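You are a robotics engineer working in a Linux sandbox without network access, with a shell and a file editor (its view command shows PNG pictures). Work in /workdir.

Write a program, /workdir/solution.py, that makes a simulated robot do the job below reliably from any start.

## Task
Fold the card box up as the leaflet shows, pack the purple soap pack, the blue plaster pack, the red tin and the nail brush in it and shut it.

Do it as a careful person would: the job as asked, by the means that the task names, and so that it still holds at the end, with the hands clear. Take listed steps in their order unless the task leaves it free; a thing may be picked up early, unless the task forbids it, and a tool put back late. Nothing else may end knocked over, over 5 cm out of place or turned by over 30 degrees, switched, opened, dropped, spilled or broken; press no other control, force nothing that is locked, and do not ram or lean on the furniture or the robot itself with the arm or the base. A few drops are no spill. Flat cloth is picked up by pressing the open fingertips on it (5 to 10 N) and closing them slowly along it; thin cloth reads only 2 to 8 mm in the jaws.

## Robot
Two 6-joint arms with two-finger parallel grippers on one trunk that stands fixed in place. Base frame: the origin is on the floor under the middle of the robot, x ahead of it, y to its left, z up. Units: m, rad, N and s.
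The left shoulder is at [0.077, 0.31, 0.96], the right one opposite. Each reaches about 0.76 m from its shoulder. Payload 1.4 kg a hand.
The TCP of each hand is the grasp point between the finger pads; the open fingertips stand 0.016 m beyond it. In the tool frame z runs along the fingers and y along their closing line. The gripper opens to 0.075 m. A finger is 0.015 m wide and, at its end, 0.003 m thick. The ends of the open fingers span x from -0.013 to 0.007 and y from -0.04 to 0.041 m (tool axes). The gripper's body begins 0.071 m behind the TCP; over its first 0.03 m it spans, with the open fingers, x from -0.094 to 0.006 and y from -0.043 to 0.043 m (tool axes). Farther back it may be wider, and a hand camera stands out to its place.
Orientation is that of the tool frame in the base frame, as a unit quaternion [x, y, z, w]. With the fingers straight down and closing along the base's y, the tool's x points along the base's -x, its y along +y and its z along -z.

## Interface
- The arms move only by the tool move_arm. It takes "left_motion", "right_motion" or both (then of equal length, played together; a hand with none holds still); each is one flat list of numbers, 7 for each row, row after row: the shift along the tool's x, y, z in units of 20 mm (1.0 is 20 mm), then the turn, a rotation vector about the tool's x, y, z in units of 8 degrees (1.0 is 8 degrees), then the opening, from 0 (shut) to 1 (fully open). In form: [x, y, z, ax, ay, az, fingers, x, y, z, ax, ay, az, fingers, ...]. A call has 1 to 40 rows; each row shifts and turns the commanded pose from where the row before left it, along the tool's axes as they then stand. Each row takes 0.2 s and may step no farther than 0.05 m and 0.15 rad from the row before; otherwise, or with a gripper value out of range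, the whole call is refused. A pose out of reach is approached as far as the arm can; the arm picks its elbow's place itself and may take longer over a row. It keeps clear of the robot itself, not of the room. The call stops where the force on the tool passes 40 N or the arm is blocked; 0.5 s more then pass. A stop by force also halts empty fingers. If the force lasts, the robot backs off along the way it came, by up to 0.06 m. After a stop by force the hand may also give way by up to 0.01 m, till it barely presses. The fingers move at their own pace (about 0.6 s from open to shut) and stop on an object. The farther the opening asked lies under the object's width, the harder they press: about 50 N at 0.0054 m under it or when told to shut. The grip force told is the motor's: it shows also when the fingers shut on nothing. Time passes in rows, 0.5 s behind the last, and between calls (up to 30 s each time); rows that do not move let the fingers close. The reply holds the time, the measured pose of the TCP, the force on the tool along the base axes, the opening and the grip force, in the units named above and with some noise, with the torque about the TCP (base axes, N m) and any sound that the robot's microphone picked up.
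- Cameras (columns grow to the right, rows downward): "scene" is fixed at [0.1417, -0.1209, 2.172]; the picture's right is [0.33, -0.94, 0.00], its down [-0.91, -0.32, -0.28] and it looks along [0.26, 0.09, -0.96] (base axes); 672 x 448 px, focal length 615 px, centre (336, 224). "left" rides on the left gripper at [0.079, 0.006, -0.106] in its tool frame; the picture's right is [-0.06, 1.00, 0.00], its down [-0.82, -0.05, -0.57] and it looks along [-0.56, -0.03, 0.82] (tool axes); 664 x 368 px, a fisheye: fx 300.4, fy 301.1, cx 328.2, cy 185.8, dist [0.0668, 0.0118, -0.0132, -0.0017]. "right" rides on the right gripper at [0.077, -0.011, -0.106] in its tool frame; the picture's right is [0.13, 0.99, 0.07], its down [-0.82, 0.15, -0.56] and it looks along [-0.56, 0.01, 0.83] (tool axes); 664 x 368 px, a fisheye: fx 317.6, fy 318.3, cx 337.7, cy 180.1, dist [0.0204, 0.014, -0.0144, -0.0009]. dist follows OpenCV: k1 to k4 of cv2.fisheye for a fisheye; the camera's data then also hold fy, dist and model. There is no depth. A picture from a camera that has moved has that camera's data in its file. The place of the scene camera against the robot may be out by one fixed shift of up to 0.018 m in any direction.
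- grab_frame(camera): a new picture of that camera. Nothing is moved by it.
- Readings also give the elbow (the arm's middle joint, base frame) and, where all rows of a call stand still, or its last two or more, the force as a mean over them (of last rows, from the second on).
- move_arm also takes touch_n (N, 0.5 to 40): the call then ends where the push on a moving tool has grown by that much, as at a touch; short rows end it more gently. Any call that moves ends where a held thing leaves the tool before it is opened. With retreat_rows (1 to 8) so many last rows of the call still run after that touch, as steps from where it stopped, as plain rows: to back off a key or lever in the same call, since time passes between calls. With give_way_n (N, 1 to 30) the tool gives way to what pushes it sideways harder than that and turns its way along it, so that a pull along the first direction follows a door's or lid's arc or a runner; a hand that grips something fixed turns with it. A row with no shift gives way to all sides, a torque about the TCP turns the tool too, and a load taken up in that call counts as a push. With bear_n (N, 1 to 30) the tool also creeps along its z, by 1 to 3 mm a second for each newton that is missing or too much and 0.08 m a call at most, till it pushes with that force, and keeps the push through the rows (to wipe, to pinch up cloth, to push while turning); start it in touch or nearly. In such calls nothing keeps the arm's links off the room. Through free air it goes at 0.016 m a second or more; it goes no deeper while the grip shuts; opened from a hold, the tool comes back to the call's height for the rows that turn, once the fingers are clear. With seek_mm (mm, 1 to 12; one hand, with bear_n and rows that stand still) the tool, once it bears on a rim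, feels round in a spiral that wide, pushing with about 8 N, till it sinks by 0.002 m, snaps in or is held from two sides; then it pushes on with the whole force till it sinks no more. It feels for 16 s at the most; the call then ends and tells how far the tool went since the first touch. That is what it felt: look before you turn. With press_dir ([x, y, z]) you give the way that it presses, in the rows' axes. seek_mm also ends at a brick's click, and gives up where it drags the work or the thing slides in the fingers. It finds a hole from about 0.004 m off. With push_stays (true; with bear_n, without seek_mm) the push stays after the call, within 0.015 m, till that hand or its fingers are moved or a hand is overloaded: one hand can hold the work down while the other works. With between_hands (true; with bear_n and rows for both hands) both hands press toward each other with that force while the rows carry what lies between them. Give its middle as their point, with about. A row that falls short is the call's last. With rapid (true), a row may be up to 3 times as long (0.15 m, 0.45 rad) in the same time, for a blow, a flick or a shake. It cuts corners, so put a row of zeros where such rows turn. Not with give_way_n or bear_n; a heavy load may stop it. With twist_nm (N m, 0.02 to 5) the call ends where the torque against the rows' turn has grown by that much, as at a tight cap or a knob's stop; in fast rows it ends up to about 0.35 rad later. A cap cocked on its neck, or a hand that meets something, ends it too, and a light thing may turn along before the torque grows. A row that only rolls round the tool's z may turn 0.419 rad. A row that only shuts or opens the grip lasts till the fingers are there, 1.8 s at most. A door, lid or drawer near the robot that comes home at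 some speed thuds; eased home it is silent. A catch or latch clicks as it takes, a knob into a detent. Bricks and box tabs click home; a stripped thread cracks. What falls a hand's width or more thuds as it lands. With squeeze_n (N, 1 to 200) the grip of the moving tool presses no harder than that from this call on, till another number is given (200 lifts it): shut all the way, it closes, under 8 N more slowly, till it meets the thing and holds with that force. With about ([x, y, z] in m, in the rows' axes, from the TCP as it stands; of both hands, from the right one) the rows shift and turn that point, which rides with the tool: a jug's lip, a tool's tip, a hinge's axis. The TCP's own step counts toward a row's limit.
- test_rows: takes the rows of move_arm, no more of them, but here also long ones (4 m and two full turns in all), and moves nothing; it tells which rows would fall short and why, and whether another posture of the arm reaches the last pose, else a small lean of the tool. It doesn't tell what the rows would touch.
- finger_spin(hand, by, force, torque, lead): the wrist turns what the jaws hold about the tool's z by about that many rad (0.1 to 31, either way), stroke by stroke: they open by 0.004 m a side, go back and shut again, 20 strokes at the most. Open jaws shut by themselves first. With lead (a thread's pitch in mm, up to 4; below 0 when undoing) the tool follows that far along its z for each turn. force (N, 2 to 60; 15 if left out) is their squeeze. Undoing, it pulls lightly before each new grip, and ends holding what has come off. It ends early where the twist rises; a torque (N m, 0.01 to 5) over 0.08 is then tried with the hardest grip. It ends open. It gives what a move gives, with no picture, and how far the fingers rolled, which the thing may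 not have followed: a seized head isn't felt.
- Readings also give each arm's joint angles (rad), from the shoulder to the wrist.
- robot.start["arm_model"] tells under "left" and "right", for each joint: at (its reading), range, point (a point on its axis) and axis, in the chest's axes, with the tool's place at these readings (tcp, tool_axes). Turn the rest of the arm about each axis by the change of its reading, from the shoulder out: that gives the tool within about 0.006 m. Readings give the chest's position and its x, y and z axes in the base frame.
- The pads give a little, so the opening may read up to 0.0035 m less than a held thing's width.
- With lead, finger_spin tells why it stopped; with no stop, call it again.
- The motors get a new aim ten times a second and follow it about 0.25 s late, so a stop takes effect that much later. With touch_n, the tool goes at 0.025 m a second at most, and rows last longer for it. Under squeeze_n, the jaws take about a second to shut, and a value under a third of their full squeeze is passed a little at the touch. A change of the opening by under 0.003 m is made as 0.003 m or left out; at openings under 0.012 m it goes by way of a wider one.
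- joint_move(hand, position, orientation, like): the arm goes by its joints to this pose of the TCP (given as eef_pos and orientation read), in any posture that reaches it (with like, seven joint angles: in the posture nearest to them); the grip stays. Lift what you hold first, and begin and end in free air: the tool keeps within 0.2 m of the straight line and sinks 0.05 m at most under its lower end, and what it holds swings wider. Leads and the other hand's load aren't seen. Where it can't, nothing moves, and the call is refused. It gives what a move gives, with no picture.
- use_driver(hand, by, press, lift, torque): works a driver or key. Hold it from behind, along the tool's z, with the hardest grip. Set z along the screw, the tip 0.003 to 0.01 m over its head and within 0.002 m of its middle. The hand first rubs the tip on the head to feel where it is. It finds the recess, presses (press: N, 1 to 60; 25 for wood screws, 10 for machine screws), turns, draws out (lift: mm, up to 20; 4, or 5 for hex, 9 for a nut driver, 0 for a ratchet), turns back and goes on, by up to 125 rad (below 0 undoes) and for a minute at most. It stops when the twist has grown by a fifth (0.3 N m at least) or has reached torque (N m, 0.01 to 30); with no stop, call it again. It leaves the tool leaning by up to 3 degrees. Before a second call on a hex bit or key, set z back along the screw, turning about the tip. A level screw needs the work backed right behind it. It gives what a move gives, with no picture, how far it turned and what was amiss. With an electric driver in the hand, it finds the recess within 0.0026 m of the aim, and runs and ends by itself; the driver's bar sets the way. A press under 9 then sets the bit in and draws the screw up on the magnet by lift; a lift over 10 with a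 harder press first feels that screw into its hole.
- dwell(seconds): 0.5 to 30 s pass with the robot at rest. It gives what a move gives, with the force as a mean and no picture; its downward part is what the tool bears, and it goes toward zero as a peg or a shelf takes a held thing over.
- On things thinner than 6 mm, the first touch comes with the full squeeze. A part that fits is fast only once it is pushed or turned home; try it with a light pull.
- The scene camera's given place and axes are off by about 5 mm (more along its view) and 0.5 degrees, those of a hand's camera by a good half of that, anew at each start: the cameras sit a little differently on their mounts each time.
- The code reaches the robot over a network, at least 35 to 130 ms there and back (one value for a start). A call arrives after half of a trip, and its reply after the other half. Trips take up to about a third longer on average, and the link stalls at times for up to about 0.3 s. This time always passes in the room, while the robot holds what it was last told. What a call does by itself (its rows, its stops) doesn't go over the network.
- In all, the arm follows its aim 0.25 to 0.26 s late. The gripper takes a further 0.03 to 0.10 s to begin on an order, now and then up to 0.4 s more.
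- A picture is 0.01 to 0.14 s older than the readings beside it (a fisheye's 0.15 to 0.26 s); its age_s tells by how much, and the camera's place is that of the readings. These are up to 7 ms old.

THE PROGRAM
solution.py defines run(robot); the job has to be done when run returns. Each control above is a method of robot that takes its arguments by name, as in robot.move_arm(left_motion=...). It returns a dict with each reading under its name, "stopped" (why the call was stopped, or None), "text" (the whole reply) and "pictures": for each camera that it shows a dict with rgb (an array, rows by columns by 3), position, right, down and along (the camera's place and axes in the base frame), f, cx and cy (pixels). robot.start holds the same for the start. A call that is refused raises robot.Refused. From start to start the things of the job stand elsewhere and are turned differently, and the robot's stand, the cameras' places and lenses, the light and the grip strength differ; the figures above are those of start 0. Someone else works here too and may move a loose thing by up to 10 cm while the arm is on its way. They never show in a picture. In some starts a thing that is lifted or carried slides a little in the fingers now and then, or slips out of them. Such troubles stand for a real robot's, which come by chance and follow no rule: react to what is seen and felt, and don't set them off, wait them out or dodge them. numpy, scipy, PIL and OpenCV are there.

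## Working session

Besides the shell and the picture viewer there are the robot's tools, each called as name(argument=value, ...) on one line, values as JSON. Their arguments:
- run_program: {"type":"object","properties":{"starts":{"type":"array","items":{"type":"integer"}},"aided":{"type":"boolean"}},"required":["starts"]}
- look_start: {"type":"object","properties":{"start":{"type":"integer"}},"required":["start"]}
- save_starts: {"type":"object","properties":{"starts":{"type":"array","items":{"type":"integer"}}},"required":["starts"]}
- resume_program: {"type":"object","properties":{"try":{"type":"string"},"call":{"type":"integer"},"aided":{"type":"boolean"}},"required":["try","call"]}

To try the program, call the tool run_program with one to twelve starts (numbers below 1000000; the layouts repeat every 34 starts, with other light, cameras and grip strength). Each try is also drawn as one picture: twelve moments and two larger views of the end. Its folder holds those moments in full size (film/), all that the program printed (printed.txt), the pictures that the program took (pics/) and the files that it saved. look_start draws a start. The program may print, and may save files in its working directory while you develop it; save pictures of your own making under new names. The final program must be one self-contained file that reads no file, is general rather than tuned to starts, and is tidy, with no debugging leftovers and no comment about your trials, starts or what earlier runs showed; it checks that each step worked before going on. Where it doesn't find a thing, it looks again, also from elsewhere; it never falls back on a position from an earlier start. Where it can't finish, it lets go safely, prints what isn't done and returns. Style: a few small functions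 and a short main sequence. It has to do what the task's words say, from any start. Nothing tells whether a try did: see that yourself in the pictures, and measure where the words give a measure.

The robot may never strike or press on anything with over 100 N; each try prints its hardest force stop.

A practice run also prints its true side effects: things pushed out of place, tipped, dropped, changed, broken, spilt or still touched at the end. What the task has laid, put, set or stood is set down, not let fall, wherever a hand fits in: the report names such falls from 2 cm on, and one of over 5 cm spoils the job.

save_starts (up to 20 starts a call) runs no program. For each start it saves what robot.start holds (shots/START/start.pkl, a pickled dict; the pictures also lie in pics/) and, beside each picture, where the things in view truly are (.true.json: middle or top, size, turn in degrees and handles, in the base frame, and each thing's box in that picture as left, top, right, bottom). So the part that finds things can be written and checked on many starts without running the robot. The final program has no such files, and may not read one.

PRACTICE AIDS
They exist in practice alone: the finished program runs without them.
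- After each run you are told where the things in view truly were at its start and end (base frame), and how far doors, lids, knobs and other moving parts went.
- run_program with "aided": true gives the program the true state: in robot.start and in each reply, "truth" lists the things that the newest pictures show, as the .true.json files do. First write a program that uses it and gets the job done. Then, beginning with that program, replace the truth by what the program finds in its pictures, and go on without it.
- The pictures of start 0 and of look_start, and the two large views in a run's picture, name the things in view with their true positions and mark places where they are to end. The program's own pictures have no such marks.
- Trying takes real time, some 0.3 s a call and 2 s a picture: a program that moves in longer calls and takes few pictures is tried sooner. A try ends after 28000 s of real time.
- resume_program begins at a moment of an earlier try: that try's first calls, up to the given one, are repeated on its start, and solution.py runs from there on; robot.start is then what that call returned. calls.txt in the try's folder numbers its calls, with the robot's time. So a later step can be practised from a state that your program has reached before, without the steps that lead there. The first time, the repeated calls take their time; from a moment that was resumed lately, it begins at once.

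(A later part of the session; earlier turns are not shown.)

```bash
cd /workdir/dev; ls; wc -l src/*.py aid.py e*.py off.py
```

```text
aid.py
b.sh
c1.py
c2.py
c3.py
c4.py
c5.py
cal0.py
cal1.py
cal16.py
cal2.py
cam0.py
dry.py
e1.py
e2.py
e3.py
feas.py
fit0.py
lay.py
lg.py
mont.py
off.py
old
p.sh
self2.py
self3.py
src
t1.py
t2.py
t3.py
t4.py
t5.py
v.sh
  133 src/10_kin.py
   83 src/20_card.py
  184 src/30_arm.py
  217 src/40_sight.py
   73 src/45_items.py
  151 src/60_bench.py
  103 src/65_survey.py
  356 src/70_fold.py
   38 src/75_pack.py
   77 src/78_shut.py
   58 aid.py
   10 e1.py
   11 e2.py
   11 e3.py
   36 off.py
 1541 total
```

```bash
cd /workdir/dev; cat src/10_kin.py src/20_card.py src/30_arm.py
```

```text
from itertools import product

import cv2
import numpy as np
from scipy.ndimage import gaussian_filter
from scipy.optimize import least_squares
from scipy.spatial.transform import Rotation


class Trouble(Exception):
    """A step went wrong."""


# ---------------------------------------------------------------- poses (mm, degrees; single or stacked)

X, Y, Z = np.eye(3)
DOWN = np.diag([-1.0, 1.0, -1.0, 1.0])


def sin(degrees):
    return np.sin(np.radians(degrees))


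def cos(degrees):
    return np.cos(np.radians(degrees))


def atan(y, x):
    return np.degrees(np.arctan2(y, x))


def length(v):
    return np.linalg.norm(v, axis=-1)


def unit(v):
    return v / (length(v)[..., None] + 1e-12)


def shift(x=0.0, y=0.0, z=0.0):
    out = np.tile(np.eye(4), np.broadcast(x, y, z).shape + (1, 1))
    out[..., 0, 3], out[..., 1, 3], out[..., 2, 3] = x, y, z
    return out


def turn(axis, degrees):
    cross, angle = np.zeros((4, 4)), np.asarray(degrees, float)[..., None, None]
    cross[[2, 0, 1], [1, 2, 0]] = axis
    cross = cross - cross.T
    return np.eye(4) + sin(angle) * cross + (1 - cos(angle)) * (cross @ cross)


def turn_of(frame):
    return Rotation.from_matrix(frame[:3, :3]).as_rotvec(degrees=True)


def nudge(move, twist):
    return shift(*move) @ turn(unit(twist), length(twist))


def inverse(frame):
    return np.linalg.inv(frame)


def carry(frame, points):
    """Points given in a frame, in that frame's parent."""
    points = np.asarray(points, float)
    origin = frame[..., :3, 3] if points.ndim == 1 else frame[..., None, :3, 3]
    return points @ np.swapaxes(frame[..., :3, :3], -1, -2) + origin


def blend(a, b, share):
    step = inverse(a) @ b
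    return a @ nudge(share * step[:3, 3], share * turn_of(step))


# ---------------------------------------------------------------- arm geometry

SIDE = {"left": 1, "right": -1}
LINKS = [((0, 0, 0), Z), ((20, 0, 0), Y), ((0, 0, 264), Y), ((245, 0, 60), Y), ((0, 0, -74), X), ((0, 0, 0), Z)]
LOW = np.array([-148.0, -88, -88, -178, -88, -118])
HIGH = np.array([148.0, 118, 85, -1, 88, 118])
TIP = shift(z=16)  # the fingertips' frame in the tool frame
FLANGE = shift(-44, 0, -166.3) @ DOWN @ TIP
LENS = (82, 0, -124)  # about where the hand's camera is
JAW = 75.0
BULK = np.array(  # the arm as balls (link, centre, radius); the last three are the fingers
    [(6, x, y, -100, 15) for x in (-82, -44, -6) for y in (-32, 32)]
    + [(6, -44, 0, -135, 31), (6, 45, 0, -131, 12), (6, 88, 0, -133, 24), (6, -50, 0, -65, 12)]
    + [(4, 0, 0, -5, 34), (3, 69, 0, -76, 36), (3, 52, 0, -38, 32), (3, 5, 0, 0, 50)]
    + [(2, x, 0, 60, 39) for x in (200, 150, 100, 50)]
    + [(6, -18, 0, -65, 26), (6, -15, 0, -38, 18), (6, -6, 0, -18, 12)],
    float,
)
RADIUS = BULK[:, 4]


def joints_of(reply, side):
    q, s = np.degrees(reply[side + "_joint angles"]), SIDE[side]
    return np.array([-s * q[0], q[1], q[3] - 90, q[4] - 90, s * (q[5] - 90), s * q[6]])


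def tip_of(reply, side):
    twist = Rotation.from_quat(reply[side + "_orientation"]).as_rotvec(degrees=True)
    return nudge(1000 * np.array(reply[side + "_eef_pos"]), twist) @ TIP


def shoulder(side):
    return np.array([60.0, 300 * SIDE[side], 960])


def link_frames(side, joints):
    """The frames of the six joints and, last, of the fingertips."""
    frame, out = shift(*shoulder(side)), []
    for k, (offset, axis) in enumerate(LINKS):
        frame = frame @ shift(*offset) @ turn(axis, joints[..., k])
        out.append(frame)
    return out + [frame @ FLANGE]


def solve_joints(side, tips):
    """Joint angles for fingertip poses; the arm is stretched toward those out of reach."""
    flange = tips @ inverse(FLANGE)
    x, y, z = np.moveaxis(flange[..., :3, 3] - shoulder(side), -1, 0)
    m = turn(Z, -atan(y, x)) @ flange
    pitch = atan(m[..., 0, 2], m[..., 2, 2])
    out, up = np.hypot(x, y) - 20 + 74 * sin(pitch), z + 74 * cos(pitch)
    span, upper, fore = np.hypot(out, up), 264, np.hypot(245, 60)
    bend = np.degrees(np.arccos(np.clip((span**2 - upper**2 - fore**2) / (2 * upper * fore), -1, 1)))
    lift = atan(out, up) - atan(fore * sin(bend), upper + fore * cos(bend))
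    elbow = bend - atan(245, 60)
    sway, roll = -atan(m[..., 1, 2], length(m[..., 1, :2])), atan(m[..., 1, 0], m[..., 1, 1])
    return np.stack([atan(y, x), lift, elbow, pitch - lift - elbow, sway, roll], axis=-1)


# ---------------------------------------------------------------- the blank
# Its frame: origin in the middle of the bottom, in the card's mid-plane, y toward the lid.

HALF = 1.5  # half the card's thickness
SIDES, WINGS = [("side", 1), ("side", -1)], [("wing", 1), ("wing", -1)]
EARS = [("ear", s, end) for end in (1, -1) for s in (1, -1)]


def mirrored(half):
    return half + [(-x, y) for x, y in half[::-1]]


def cut_pattern():
    """Each panel's parent, a point on its crease, its direction from there and its outline."""
    tabbed = [(37, -187.5), (38, -190.3), (69, -190.3), (70, -187.5), (91, -187.5), (93.5, -139.4)]
    cut = {
        "bottom": (None, (0, 0), X, mirrored([(96.6, -81.6), (96.6, 81.6)])),
        "front": ("bottom", (0, -81.6), -Y, mirrored([(97.8, -132.7), (97.8, -81.6)])),
        "rim": ("front", (0, -132.7), -Y, mirrored([(93.5, -139.4), (93.5, -132.7)])),
        "inner": ("rim", (0, -139.4), -Y, mirrored(tabbed)),
        "back": ("bottom", (0, 81.6), Y, mirrored([(97.8, 81.6), (97.8, 132.5)])),
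        "lid": ("back", (0, 132.5), Y, mirrored([(93, 132.5), (93, 285.6)])),
        "flap": ("lid", (0, 285.6), Y, mirrored([(87.3, 285.6), (75.7, 328.4)])),
    }
    side = np.array([(96.6, -78.3), (147.2, -78.3), (147.2, 78.3), (96.6, 78.3)])
    ear = np.array([(99.5, 78.3), (145.3, 78.3), (145.3, 118.3), (134.8, 137.3), (99.5, 137.3)])
    wing = np.array([(92, 140), (103, 143), (113, 151), (125, 167), (134.9, 186.5), (134.9, 262.8), (92, 279)])
    for s in (1, -1):
        cut["side", s] = ("bottom", (96.6 * s, 0), s * X, side * (s, 1))
        cut["wing", s] = ("lid", (92 * s, 225), s * X, wing * (s, 1))
        for end in (1, -1):
            cut["ear", s, end] = (("side", s), (96.6 * s, 78.3 * end), end * Y, ear * (s, end))
    return cut


CUT = cut_pattern()
PARENT = {name: part[0] for name, part in CUT.items()}
# A crease's frame has x into its panel and z off the card's inner face.
CREASE = {name: shift(*at) @ turn(Z, atan(out[1], out[0])) for name, (_, at, out, _) in CUT.items()}
HINGE = {name: inverse(CREASE[parent]) @ CREASE[name] for name, parent in PARENT.items() if parent}
OUTLINE = {name: carry(inverse(CREASE[name]), np.pad(part[3], ((0, 0), (0, 1)))) for name, part in CUT.items()}
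DEPTH = {name: outline[:, 0].max() for name, outline in OUTLINE.items()} | {"inner": 48.1}
GRID = {name: np.array([(x, y, 0) for x, y in product(*(np.linspace(a, b, int(b - a) // 20 + 2) for a, b in zip(o.min(0), o.max(0)[:2])))])
        for name, o in OUTLINE.items()}


def rolled(name, angle):
    """The pose of the bottom when it is rolled up about this crease."""
    return CREASE[name] @ turn(Y, angle) @ inverse(CREASE[name])


def panel_frames(place, angles):
    """Each panel's frame, for a blank at this place folded by these angles. The bottom may lean on the lid by "tilt" or be held "tipped"."""
    frames = {"bottom": place @ angles.get("tipped", rolled("back", angles.get("tilt", 0)))}
    for name, bend in zip(HINGE, turn(-Y, [angles.get(name, 0) for name in HINGE])):
        frames[name] = frames[PARENT[name]] @ HINGE[name] @ bend
    return frames


def card_points(frames):
    """Points all over these panels."""
    return np.concatenate([carry(frame, GRID[name]) for name, frame in frames.items()])


def card_distance(points, frames):
    """How far each point is from the nearest of these panels."""
    gap = np.full(points.shape[:-1], np.inf)
    for name, frame in frames.items():
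        local = carry(inverse(frame), points)
        gap = np.minimum(gap, length(local - np.clip(local, OUTLINE[name].min(0), OUTLINE[name].max(0))))
    return gap - HALF


def springs_to(angle):
    """Where a crease comes to rest after it was bent this far."""
    return 0.635 * angle - 14


def strain(name, angle, rest):
    """The moment (N mm) that holds a crease at this angle."""
    return 0.72 * np.ptp(OUTLINE[name][:, 1]) * np.clip((angle - rest) / (0.5 * rest + 18), -1, 1)


# ---------------------------------------------------------------- moving an arm

STIFFNESS = np.radians([80, 80, 80, 10, 10, 10])  # N m a degree
FRICTION = np.array([0.2, 0.18, 0.77, 0.63, 0.63, 0.5])  # degrees that a joint trails its aim
PLAY = np.array([0.17, 0.07, 0.04, 0.04, 0.05, 0.05])  # degrees that a link trails its motor
FLEX = np.array([0.05, 0.05, 0.05, 0.37, 0.37, 0.37])  # degrees a N m
SAG = np.array([0, 1.4, 0.8, 3.7, 5.7, 0])  # degrees for each metre that a joint holds the hand out


def step(tip, jaw, force=(0, 0, 0), lever=0.0, at=None):
    """A point of a path; the force is exerted at that point, or that far from the middle along the closing line."""
    return tip, jaw, np.r_[force, np.cross(lever * tip[:3, 1] if at is None else at - tip[:3, 3], force) / 1000]


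class Arm:
    """One arm. Its soft joints are aimed ahead by their friction and by the load that is wanted."""

    def __init__(self, robot, side):
        self.robot, self.side, self.other, self.adrift = robot, side, None, True
        self.zero, self.base, self.mount = np.zeros(6), np.eye(4), np.eye(4)  # errors of the readings, the stand and the camera's place
        self.restart(robot.start)
        self.jaw = self.width

    def correct(self, errors):
        self.zero, self.mount = errors[:6], nudge(errors[12:15], errors[15:])
        self.base = nudge(shoulder(self.side) + errors[6:9], errors[9:12]) @ shift(*-shoulder(self.side))

    def read(self, reply):
        self.reply, self.motors, self.width = reply, joints_of(reply, self.side), 1000 * reply[self.side + "_width"]
        self.joints = self.motors + self.slack(self.motors)

    def restart(self, reply):
        self.lead, self.load = np.zeros(6), np.zeros(6)
        self.read(reply)
        self.aim, self.goal = tip_of(reply, self.side), self.joints

    def tip(self, joints):
        return self.base @ link_frames(self.side, joints + self.zero)[-1]

    @property
    def pose(self):
        return self.tip(self.joints)

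    @property
    def target(self):
        return self.tip(self.goal)

    def camera(self, view):
        return self.tip(view.joints) @ view.mount @ self.mount

    def solve(self, tips):
        joints = solve_joints(self.side, inverse(self.base) @ tips) - self.zero
        return joints, np.minimum(np.minimum(joints - LOW, HIGH - joints).min(-1), (joints[..., 2] + 64) / 2)

    def balls(self, joints):
        frames = link_frames(self.side, joints + self.zero)
        return carry(self.base, np.stack([carry(frames[int(b[0])], b[1:4]) for b in BULK], axis=-2))

    def sees(self, joints, points):
        """The share of these points that the hand's camera has in sight past the fingers."""
        x, y, z = np.moveaxis(carry(inverse(self.tip(joints)), points) - LENS, -1, 0)
        return ((abs(atan(-x, z) - 26) < 17) & (atan(abs(y), np.hypot(x, z)) < 50)).mean(-1)

    def levers(self, joints, at=(0, 0, 0)):
        """The joints' torques for each unit of force and moment at this point of the hand."""
        *frames, tip = link_frames(self.side, joints)
        axes = np.array([frame[:3, :3] @ axis for frame, (_, axis) in zip(frames, LINKS)])
        return np.c_[np.cross(axes, carry(tip, at) - np.array(frames)[:, :3, 3]) / 1000, axes]

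    def slack(self, joints):
        """How far the links stand off their motors: by their weight, by the play in the gears and by the load."""
        sag = SAG * self.levers(joints, (-44, 0, -112))[:, 2]
        return -sag - PLAY * np.clip(self.lead / FRICTION, -1, 1) - FLEX * (self.levers(joints) @ self.load)

    def drag(self, joints):
        """The shoulder's friction grows with the weight that it holds out."""
        frames = link_frames(self.side, joints)
        reach = [length((frames[k][:3, 3] - shoulder(self.side))[:2]) - 20 for k in (2, 3, 4, 6)]
        return FRICTION + np.eye(6)[1] * abs(np.dot(reach, (1.2, 0.48, 1.2, 0.34))) / 1000

    def aim_for(self, tip, load):
        joints = self.solve(tip)[0]
        drag = self.drag(joints)
        self.lead = np.clip(self.lead + 10 * (joints - self.goal), np.minimum(-drag, self.lead), np.maximum(drag, self.lead))
        self.goal, self.load = joints, load
        aim = joints - self.slack(joints) + self.lead + self.levers(joints) @ load / STIFFNESS
        return link_frames(self.side, np.clip(aim, LOW, HIGH))[-1]

    def note(self, reply):
        cut_short = reply["stopped"] or "out of reach" in reply["text"]
        for arm in (self, self.other):
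            (arm.restart if cut_short else arm.read)(reply)
            arm.adrift |= bool(cut_short)
        if cut_short:
            raise Trouble(reply["stopped"] or f"the {self.side} hand fell short")

    def regain(self):
        """Make the commanded pose known again, after a call that was cut short."""
        tool = self.aim @ inverse(TIP)
        self.note(self.robot.joint_move(hand=self.side, position=(tool[:3, 3] / 1000).tolist(),
                                        orientation=Rotation.from_matrix(tool[:3, :3]).as_quat().tolist(),
                                        like=self.reply[self.side + "_joint angles"]))
        self.adrift = False

    def send(self, aims, **options):
        play({self: aims}, **options)

    def move(self, *path, **options):
        together({self: path}, **options)

    def grip(self, jaw, squeeze=200):
        self.send([(self.aim, jaw)] * 3, squeeze_n=squeeze)

    def settle(self, within=1.5):
        """Work off what the joints still lack."""
        for _ in range(4):
            if length((self.pose - self.target)[:3, 3]) < within:
                return
            lack, drag = self.goal - self.joints, self.drag(self.goal)
            lead = np.where(np.sign(lack) * self.lead > drag / 2, self.lead + lack, 0.75 * np.sign(lack) * drag)
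            self.lead = np.clip(np.where(abs(lack) < 0.08, self.lead, lead), -2 * drag, 2 * drag)
            self.send([(self.aim_for(self.target, self.load), self.jaw)] * 2)

    def insist(self, direction, within=2, tries=8):
        """Push harder in this direction till the fingertips get there."""
        for _ in range(tries):
            lack = (self.target - self.pose)[:3, 3] @ direction
            if lack < within:
                return
            self.move((self.target, self.jaw, self.load + np.r_[direction * min(0.2 * lack + 0.3, 1.5), 0, 0, 0]))

    def push(self):
        """The force that the fingertips exert, from how far the joints trail."""
        weight = 1 / (self.drag(self.joints) * STIFFNESS)
        torque = (solve_joints(self.side, self.aim) - self.motors - self.lead) * STIFFNESS
        return np.linalg.lstsq(self.levers(self.joints)[:, :3] * weight[:, None], torque * weight, rcond=None)[0]

    def stance(self, points, lean=0, sway=0, roll=0):
        """Fingers down at these points, leaning back toward the shoulder and sideways, and rolled."""
        x, y, z = np.moveaxis(np.asarray(points, float), -1, 0)
        bearing = atan(y - shoulder(self.side)[1], x - shoulder(self.side)[0])
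        return shift(x, y, z) @ turn(Z, bearing) @ turn(-Y, lean) @ turn(X, sway) @ turn(Z, roll) @ DOWN


def play(aims, **options):
    """Play equally long lists of (aim, jaw), one for each arm that moves, as rows."""
    rows, first = {arm: [] for arm in aims}, next(iter(aims))
    for point in zip(*aims.values()):
        ways = [TIP @ inverse(arm.aim) @ aim @ inverse(TIP) for arm, (aim, _) in zip(aims, point)]
        count = int(max(max(length(way[:3, 3]) / 45, length(turn_of(way)) / 8) for way in ways)) + 1
        for arm, way, (aim, jaw) in zip(aims, ways, point):
            marks = [blend(np.eye(4), way, k / count) for k in range(count + 1)]
            for part in inverse(marks[:-1]) @ marks[1:]:
                rows[arm].append([*part[:3, 3] / 20, *turn_of(part) / 8, np.clip(jaw / JAW, 0, 1)])
            arm.aim, arm.jaw = aim, jaw
    for k in range(0, len(rows[first]), 40):
        reply = first.robot.move_arm(**{arm.side + "_motion": np.ravel(rows[arm][k:k + 40]).tolist() for arm in aims}, **options)
        if "left the tool" in (reply["stopped"] or ""):  # also said when card gives way in the jaws: go on
            for arm in (first, first.other):
                arm.aim = tip_of(reply, arm.side)
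            near = np.argmin([length((aim - first.aim)[:3].ravel() * np.tile((50, 50, 50, 1), 3)) for aim, _ in aims[first]])
            if first.other not in aims:
                first.other.send([(first.other.aim_for(first.other.target, first.other.load), first.other.jaw)])
            return play({arm: rest[near:] for arm, rest in aims.items()}, **options)
        first.note(reply)


def together(paths, pace=25, **options):
    """The arms go through their steps in straight lines and in time with each other, pace mm a row."""
    fine = {arm: [(arm.target, arm.jaw, arm.load)] for arm in paths}
    for steps in zip(*paths.values()):
        count = 0
        for way, (tip, jaw, _) in zip(fine.values(), steps):
            gap = inverse(way[-1][0]) @ tip
            count = max(count, length(gap[:3, 3]) / pace, abs(jaw - way[-1][1]) / pace, length(turn_of(gap)) / min(6, pace))
        for way, (tip, jaw, load) in zip(fine.values(), steps):
            tip0, jaw0, load0 = way[-1]
            way += [(blend(tip0, tip, k), jaw0 + k * (jaw - jaw0), load0 + k * (load - load0)) for k in np.linspace(0, 1, int(count) + 2)[1:]]
    for arm, way in fine.items():
        if arm.solve(np.array([tip for tip, _, _ in way[1:]]))[1].min() < -5.5:
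            raise Trouble(f"out of the {arm.side} hand's reach")
    play({arm: [(arm.aim_for(tip, load), jaw) for tip, jaw, load in way[1:] + way[-1:]] for arm, way in fine.items()}, **options)
```

```bash
cd /workdir/dev; cat src/40_sight.py src/45_items.py
```

```text
# ---------------------------------------------------------------- pictures

GREEN, WARM, BRIGHT, RED = range(4)  # the layers of a view


def edge_marks(gap=8):
    """Points along all panels' outlines, with the panel's number and the direction that leads off it."""
    marks = []
    for number, outline in enumerate(OUTLINE.values()):
        for a, b in zip(outline, np.roll(outline, 1, axis=0)):
            out, count = unit(np.cross(b - a, Z)), int(length(b - a) / gap)
            out *= np.sign(out @ (a - outline.mean(0)))
            marks += [(number, a + (b - a) * (k + 0.5) / count, out) for k in range(count)]
    return map(np.array, zip(*marks))


MARK_PANEL, MARK_POINT, MARK_OUT = edge_marks()
SLABS = np.array([(outline.min(0) - HALF * Z, outline.max(0) + HALF * Z) for outline in OUTLINE.values()])


def each(frames, points, weight=1):
    """Every point (weight 1) or direction (weight 0) carried by its own frame."""
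    return np.einsum("nij,nj->ni", frames[:, :3, :3], points) + weight * frames[:, :3, 3]


def first_hit(eye, points, frames, margin=0):
    """How far the rays from the eye through these points go till they meet each panel."""
    back = inverse(frames)
    start, rays = carry(back, eye)[:, None], unit(points - eye) @ np.swapaxes(back[:, :3, :3], 1, 2) + 1e-9
    low, high = (SLABS[:, :1] - margin - start) / rays, (SLABS[:, 1:] + margin - start) / rays
    enter, leave = np.minimum(low, high).max(-1), np.maximum(low, high).min(-1)
    return np.where((enter < leave) & (enter > 0), enter, np.inf)


class View:
    """A picture, as colour ratios that don't depend on the light, and the pose of its camera."""

    def __init__(self, picture):
        self.lens, self.pose = picture, np.eye(4)
        self.pose[:3] = np.c_[picture["right"], picture["down"], picture["along"], 1000 * np.array(picture["position"])]
        rgb = cv2.GaussianBlur(picture["rgb"].astype(np.float32), (0, 0), 0.7)
        r, g, b = np.moveaxis(np.log(rgb + 8), -1, 0)
        self.layers = np.dstack([2 * g - r - b, r - b, g, rgb[..., 0] - rgb[..., 1]])

    def pixels(self, points, pose=None):
        x, y, z = np.moveaxis(carry(inverse(self.pose if pose is None else pose), points), -1, 0)
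        lens, scale = self.lens, 1 / np.maximum(z, 1)
        if "dist" in lens:
            off = np.hypot(x, y) + 1e-9
            angle = np.minimum(np.arctan2(off, z), 1.4)
            scale = angle * np.polyval([*lens["dist"][::-1], 1], angle**2) / off
        return np.stack([lens["cx"] + lens["f"] * scale * x, lens["cy"] + lens.get("fy", lens["f"]) * scale * y], axis=-1) - 0.5

    def at(self, pixels):
        """The layers at these pixels (a table of them); not a number outside the picture."""
        return cv2.remap(self.layers, pixels.astype(np.float32), None, cv2.INTER_LINEAR, borderValue=(np.nan,) * 4)

    def edges(self, pose, frames):
        """The card's edges in sight: panel, point on it, point in the room, the way off the edge, and whether card lies behind."""
        frame, eye = frames[MARK_PANEL], pose[:3, 3]
        out, ray = each(frame, MARK_OUT, 0), each(frame, MARK_POINT) - eye
        across = unit(np.cross(np.cross(out, frame[:, :3, 2]), ray))
        across *= np.sign((across * out).sum(-1))[:, None]
        local = MARK_POINT + np.where((across * frame[:, :3, 2]).sum(-1) > 0, HALF, frame[:, 2, 2] - HALF)[:, None] * Z
        points = each(frame, local)
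        hits = first_hit(eye, points + across * (1 + 2 * length(ray) / self.lens["f"])[:, None], frames)
        hits[MARK_PANEL, np.arange(len(points))] = np.inf
        behind, inner = frames[hits.argmin(0)], np.isfinite(hits.min(0))
        apart = abs(((points - behind[:, :3, 3]) * behind[:, :3, 2]).sum(-1)) > 8
        seen = ~inner | apart & (hits.min(0) > length(ray))
        return MARK_PANEL[seen], local[seen], points[seen], across[seen], inner[seen]

    def match(self, pose, frames, reach):
        """Seek each edge within reach (mm). Gives how well they agree, and a function that tells the misses (pixels) of another state."""
        panel, local, points, across, inner = self.edges(pose, frames)
        middle = self.pixels(points, pose)
        normal = self.pixels(points + across, pose) - middle
        pitch, normal = np.maximum(length(normal) * reach / 10, 0.8), unit(normal)
        line = self.at(middle[:, None] + (pitch[:, None] * np.arange(-13, 14))[..., None] * normal[:, None])
        change = np.nan_to_num(line[:, 6:] - line[:, :-6])
        to_table = np.minimum(change[..., GREEN] / 0.15, -change[..., WARM] / 0.25)
        on_card = (np.minimum(line[:, 6:], line[:, :-6])[..., RED] > 6) & (abs(change[..., WARM]) < 0.3)
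        strength = np.where(inner[:, None], abs(change[..., BRIGHT]) / 0.2 * on_card, to_table)
        slope = np.nan_to_num(np.where(inner[:, None], np.diff(line[..., BRIGHT]), np.minimum(np.diff(line[..., RED]), 0))) ** 2
        spot = np.argmax(np.minimum(strength, 2) * (1 - np.linspace(-0.7, 0.7, 21) ** 2), axis=1)[:, None]
        near = spot + np.arange(6)
        weights = np.take_along_axis(slope, near, 1) + 1e-9
        offset = pitch * (np.average(near, 1, weights) - 12.5)
        trust = np.clip(2 * np.take_along_axis(strength, spot, 1)[:, 0] - 0.8, 0, 1)
        agreement = trust * np.exp(-(offset / (2.5 * pitch)) ** 2)
        use, weight = trust > 0, trust * np.where(inner, 0.4, 1)

        def misses(pose, frames):
            moved = self.pixels(each(frames[panel[use]], local[use]), pose) - middle[use]
            miss = (moved * normal[use]).sum(-1) - offset[use]
            return weight[use] * miss / np.hypot(1.5 * pitch[use], miss)

        misses.dev = dict(panel=panel, local=local, middle=middle, normal=normal, offset=offset, trust=trust, inner=inner, points=points)
        return agreement, misses


def stacked(place, angles):
    return np.array(list(panel_frames(place, angles).values()))


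def agreement(views, place, angles, reach=4):
    frames = stacked(place, angles)
    return sum(view.match(view.pose, frames, reach)[0].sum() for view in views)


def adjust(views, model, spread, reaches):
    """The values (expected within spread) for which model(values), camera poses and panel frames, best fits the views; their covariance."""
    values = np.zeros(len(spread))
    for reach in reaches:
        poses, frames = model(values * spread)
        matches = [view.match(pose, frames, reach)[1] for view, pose in zip(views, poses)]

        def misses(values):
            poses, frames = model(values * spread)
            return np.concatenate([2 * match(pose, frames) for match, pose in zip(matches, poses)] + [values])

        fit = least_squares(misses, values, max_nfev=5)
        values = fit.x
    return values * spread, inverse(fit.jac.T @ fit.jac) * np.outer(spread, spread)


def search(probes, place, spans, steps, contrast):
    """The place, within spans of x, y and turn from this one, where the probes (a view, points inside, points outside) show most contrast."""

    def score(places):
        pairs = [[view.at(view.pixels(carry(places, points))) for points in pair] for view, *pair in probes if len(pair[0])]
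        return sum(np.clip(np.nan_to_num(contrast(a - b)), -0.3, 1).mean(-1) for a, b in pairs)

    spans, steps = np.array(spans, float), np.array(steps, float)
    for _ in range(3):
        dx, dy, yaw = np.array(list(product(*(np.arange(-span, span + 1e-3, gap) for span, gap in zip(spans, steps))))).T
        places = shift(dx, dy) @ place @ turn(Z, yaw)
        scores = np.concatenate([score(part) for part in np.array_split(places, len(places) // 1000 + 1)])
        place, spans, steps = places[np.argmax(scores)], np.minimum(spans, 1.5 * steps), steps / 2
    return place


def seek_card(views, place, angles, spans, gap):
    """A rough search for the blank, folded by these angles."""
    probes = []
    for view in views:
        *_, points, across, inner = view.edges(inverse(place) @ view.pose, stacked(np.eye(4), angles))
        probes.append((view, *((points + way * gap * across)[~inner][::3] for way in (-0.7, 0.7))))
    return search(probes, place, spans, (gap, gap, 0.3 * gap), lambda d: np.minimum(-d[..., GREEN] / 0.15, d[..., WARM] / 0.25))


def align(view, place):
    """From one view of the flat blank near this place: how many edge points agree, the camera's pose against the blank, its covariance."""
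    pose, flat = inverse(place) @ view.pose, stacked(np.eye(4), {})
    values, doubt = adjust([view], lambda v: ([pose @ nudge(v[:3], v[3:])], flat), np.repeat((20.0, 4), 3), (30, 16, 8, 4, 2))
    pose = pose @ nudge(values[:3], values[3:])
    return view.match(pose, flat, 2)[0].sum(), pose, doubt


def refine(views, place, angles):
    """Fit place and angles to the views, of which all but the first may be a little off. Gives the agreement, too."""
    loose = [name for name in angles if abs(angles[name]) > 2]

    def state(v):
        return shift(*v[:3]) @ place @ turn(Z, v[3]), angles | {name: angles[name] + more for name, more in zip(loose, v[4:])}

    def model(v):
        return [view.pose @ nudge(*off) for view, off in zip(views, v[4 + len(loose):].reshape(-1, 2, 3))], stacked(*state(v))

    slips = [(0.3, 0.15)] + [(1.5, 0.15)] * (len(views) - 1)
    values, _ = adjust(views, model, np.r_[8, 8, 1, 3, [4] * len(loose), np.repeat(slips, 3)], (12, 6, 3))
    poses, frames = model(values)
    return sum(view.match(pose, frames, 3)[0].sum() for view, pose in zip(views, poses)), *state(values)


def track(views, place, angles, changed):
    """The blank's place and angles, from where they are expected or, if it fits better, from wherever the blank has got to."""
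    fits = []
    for start in (place, seek_card(views, place, angles, (132, 132, 54), 12)):
        if fits and length(stacked(start, angles)[:, :3, 3] - stacked(*fits[0][1:])[:, :3, 3]).max() < 10:
            break
        fit = refine(views, start, angles)
        for name in changed:
            _, at, now = fit
            best = max([now[name], *range(0, 130, 4)], key=lambda angle: agreement(views, at, now | {name: angle}) + 3 * (angle == now[name]))
            if best != now[name]:
                fit = refine(views, at, now | {name: best})
        fits.append(fit)
    return max(fits, key=lambda fit: fit[0])[1:]


# ---------------------------------------------------------------- the table

SHEET = turn(Y, -63)  # the leaflet's face from its foot: x up the page, y across it
PAGE = np.array([[0, -210, -60], [297, 210, 0]])


class Table:
    """The table's front edge and the leaflet that stands on it."""

    def __init__(self, views, height):
        def border(inset):
            up, across = np.linspace(inset, 297 - inset, 12), np.linspace(inset - 210, 210 - inset, 16)
            return carry(SHEET, [(x, y, 0) for x, y in [*product(up, across[[0, -1]]), *product(up[[0, -1]], across)]])

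        self.leaflet = search([(view, border(7), border(-10)) for view in views], shift(700, 0, height), (220, 300, 48), (12, 12, 4),
                              lambda d: np.minimum(-d[..., GREEN], 0.2 + d[..., BRIGHT]) / 0.2)
        line = np.linspace(-550 * Y, 450 * Y, 80)
        self.edge = search([(view, line + 8 * X, line - 16 * X) for view in views], shift(270, 0, height), (150, 0, 20), (10, 1, 2),
                           lambda d: np.minimum(d[..., GREEN], 0.2 + d[..., BRIGHT]) / 0.2)

    def distance(self, points):
        """How far these points are from the leaflet."""
        local = carry(inverse(self.leaflet @ SHEET), points)
        return length(local - np.clip(local, *PAGE))


# ---------------------------------------------------------------- the things to pack

TALL = 22
KINDS = {  # usual length and width, and a test of how much greener, warmer and brighter than the table a spot is
    "soap pack": ((73, 47), lambda green, warm, bright: (green < -0.72) & (warm > -0.55) & (warm < 0.1 - 0.35 * green) & (bright < 0)),
    "plaster pack": ((74, 47), lambda green, warm, bright: (warm < -0.6) & (green > 0.8 * warm)),
    "tin": ((51, 51), lambda green, warm, bright: (green < -0.75) & (warm > 0.1 - 0.45 * green)),
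    "nail brush": ((82, 32), lambda green, warm, bright: (warm - green > 0.3) & (warm > 0.02) & (green > -0.7) & (bright + warm > -0.1)),
}
COMPASS = np.array([cos(np.arange(360)), sin(np.arange(360))])


def ground(middle, across, pitch):
    """A level mesh of points."""
    x, y = np.meshgrid(*(np.arange(-half, half + 1, pitch) for half in across), indexing="ij")
    return np.dstack([x, y, 0 * x]) + middle


def tints(view, points):
    """How much greener, warmer and brighter than the table these points look."""
    spots = view.at(view.pixels(ground((500, 0, points[0, 0, 2]), (250, 450), 10))).reshape(-1, 4)
    spots = spots[spots[:, BRIGHT] > 4]
    usual = np.median(spots[spots[:, RED] <= 0.6 * np.percentile(spots[:, RED], 3)], axis=0) if len(spots) else np.nan
    return np.moveaxis(view.at(view.pixels(points)) - usual, -1, 0)[:3]


class Item:
    """A thing to pack: its place (the middle of its foot, x along it) and its size."""

    def __init__(self, name):
        self.name, self.place, self.packed = name, None, False
        self.size, self.test = KINDS[name]

    def seek(self, views, points, free):
        """Find it among the free ones of these points, which are at half its height: as a spot of its colour amid the table's."""
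        own, table = np.zeros((2, *free.shape))
        for view in views:
            green, warm, bright = tints(view, points)
            own += cv2.morphologyEx(np.uint8(self.test(green, warm, bright)), cv2.MORPH_CLOSE, np.ones((5, 5)))
            table += np.hypot(green, warm) < 0.16
        share = (own - table) * free / (own + table + 1)
        score = gaussian_filter(share, 3.5) - 0.5 * gaussian_filter(share, 10)
        score *= gaussian_filter(1.0 * (table > own), 12) > 0.3
        self.place = shift(*points.reshape(-1, 3)[np.argmax(score)] - TALL / 2 * Z)
        return score.max() > 0.15

    def measure(self, views, frames):
        """Take its outline from the nearest view that shows it whole. The card's frames tell what isn't the brush."""
        points = ground(self.place[:3, 3], (75, 75), 1)
        for view in sorted(views, key=lambda view: length(view.pose[:3, 3] - self.place[:3, 3]) / view.lens["f"]):
            eye, mask = view.pose[:3, 3], self.test(*tints(view, points))
            mask[mask] = np.isinf(first_hit(eye, points[mask], frames, 2)).all(0)
            mask = cv2.morphologyEx(cv2.morphologyEx(np.uint8(mask), cv2.MORPH_CLOSE, np.ones((5, 5))), cv2.MORPH_OPEN, np.ones((4, 4)))
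            labels = cv2.connectedComponents(mask)[1]
            counts = np.bincount(labels[50:100, 50:100].ravel())[1:]
            if not counts.any():
                continue
            support = ((points[labels == 1 + np.argmax(counts)] - eye)[:, :2] @ COMPASS).max(0)
            low = 12 if self.name == "tin" else 0  # only its lid is red
            support = 1 + np.minimum(*(support * (1 - z / (eye[2] - self.place[2, 3])) for z in (low, TALL - 1)))
            width = support + np.roll(support, 180)
            yaw = np.argmin(width + 1.2 * np.roll(width, -90))
            size = np.array([width[yaw], width[yaw - 90]])
            if (abs(size - KINDS[self.name][0]) < (10, 7)).all():
                self.place, self.size = shift(*eye[:2] + COMPASS @ support / 180, self.place[2, 3]) @ turn(Z, yaw), size
                return True
        return False

    def distance(self, points):
        local, corner = carry(inverse(self.place), points), np.r_[self.size, 2 * TALL] / 2
        return length(local - np.clip(local, -corner, corner))
```

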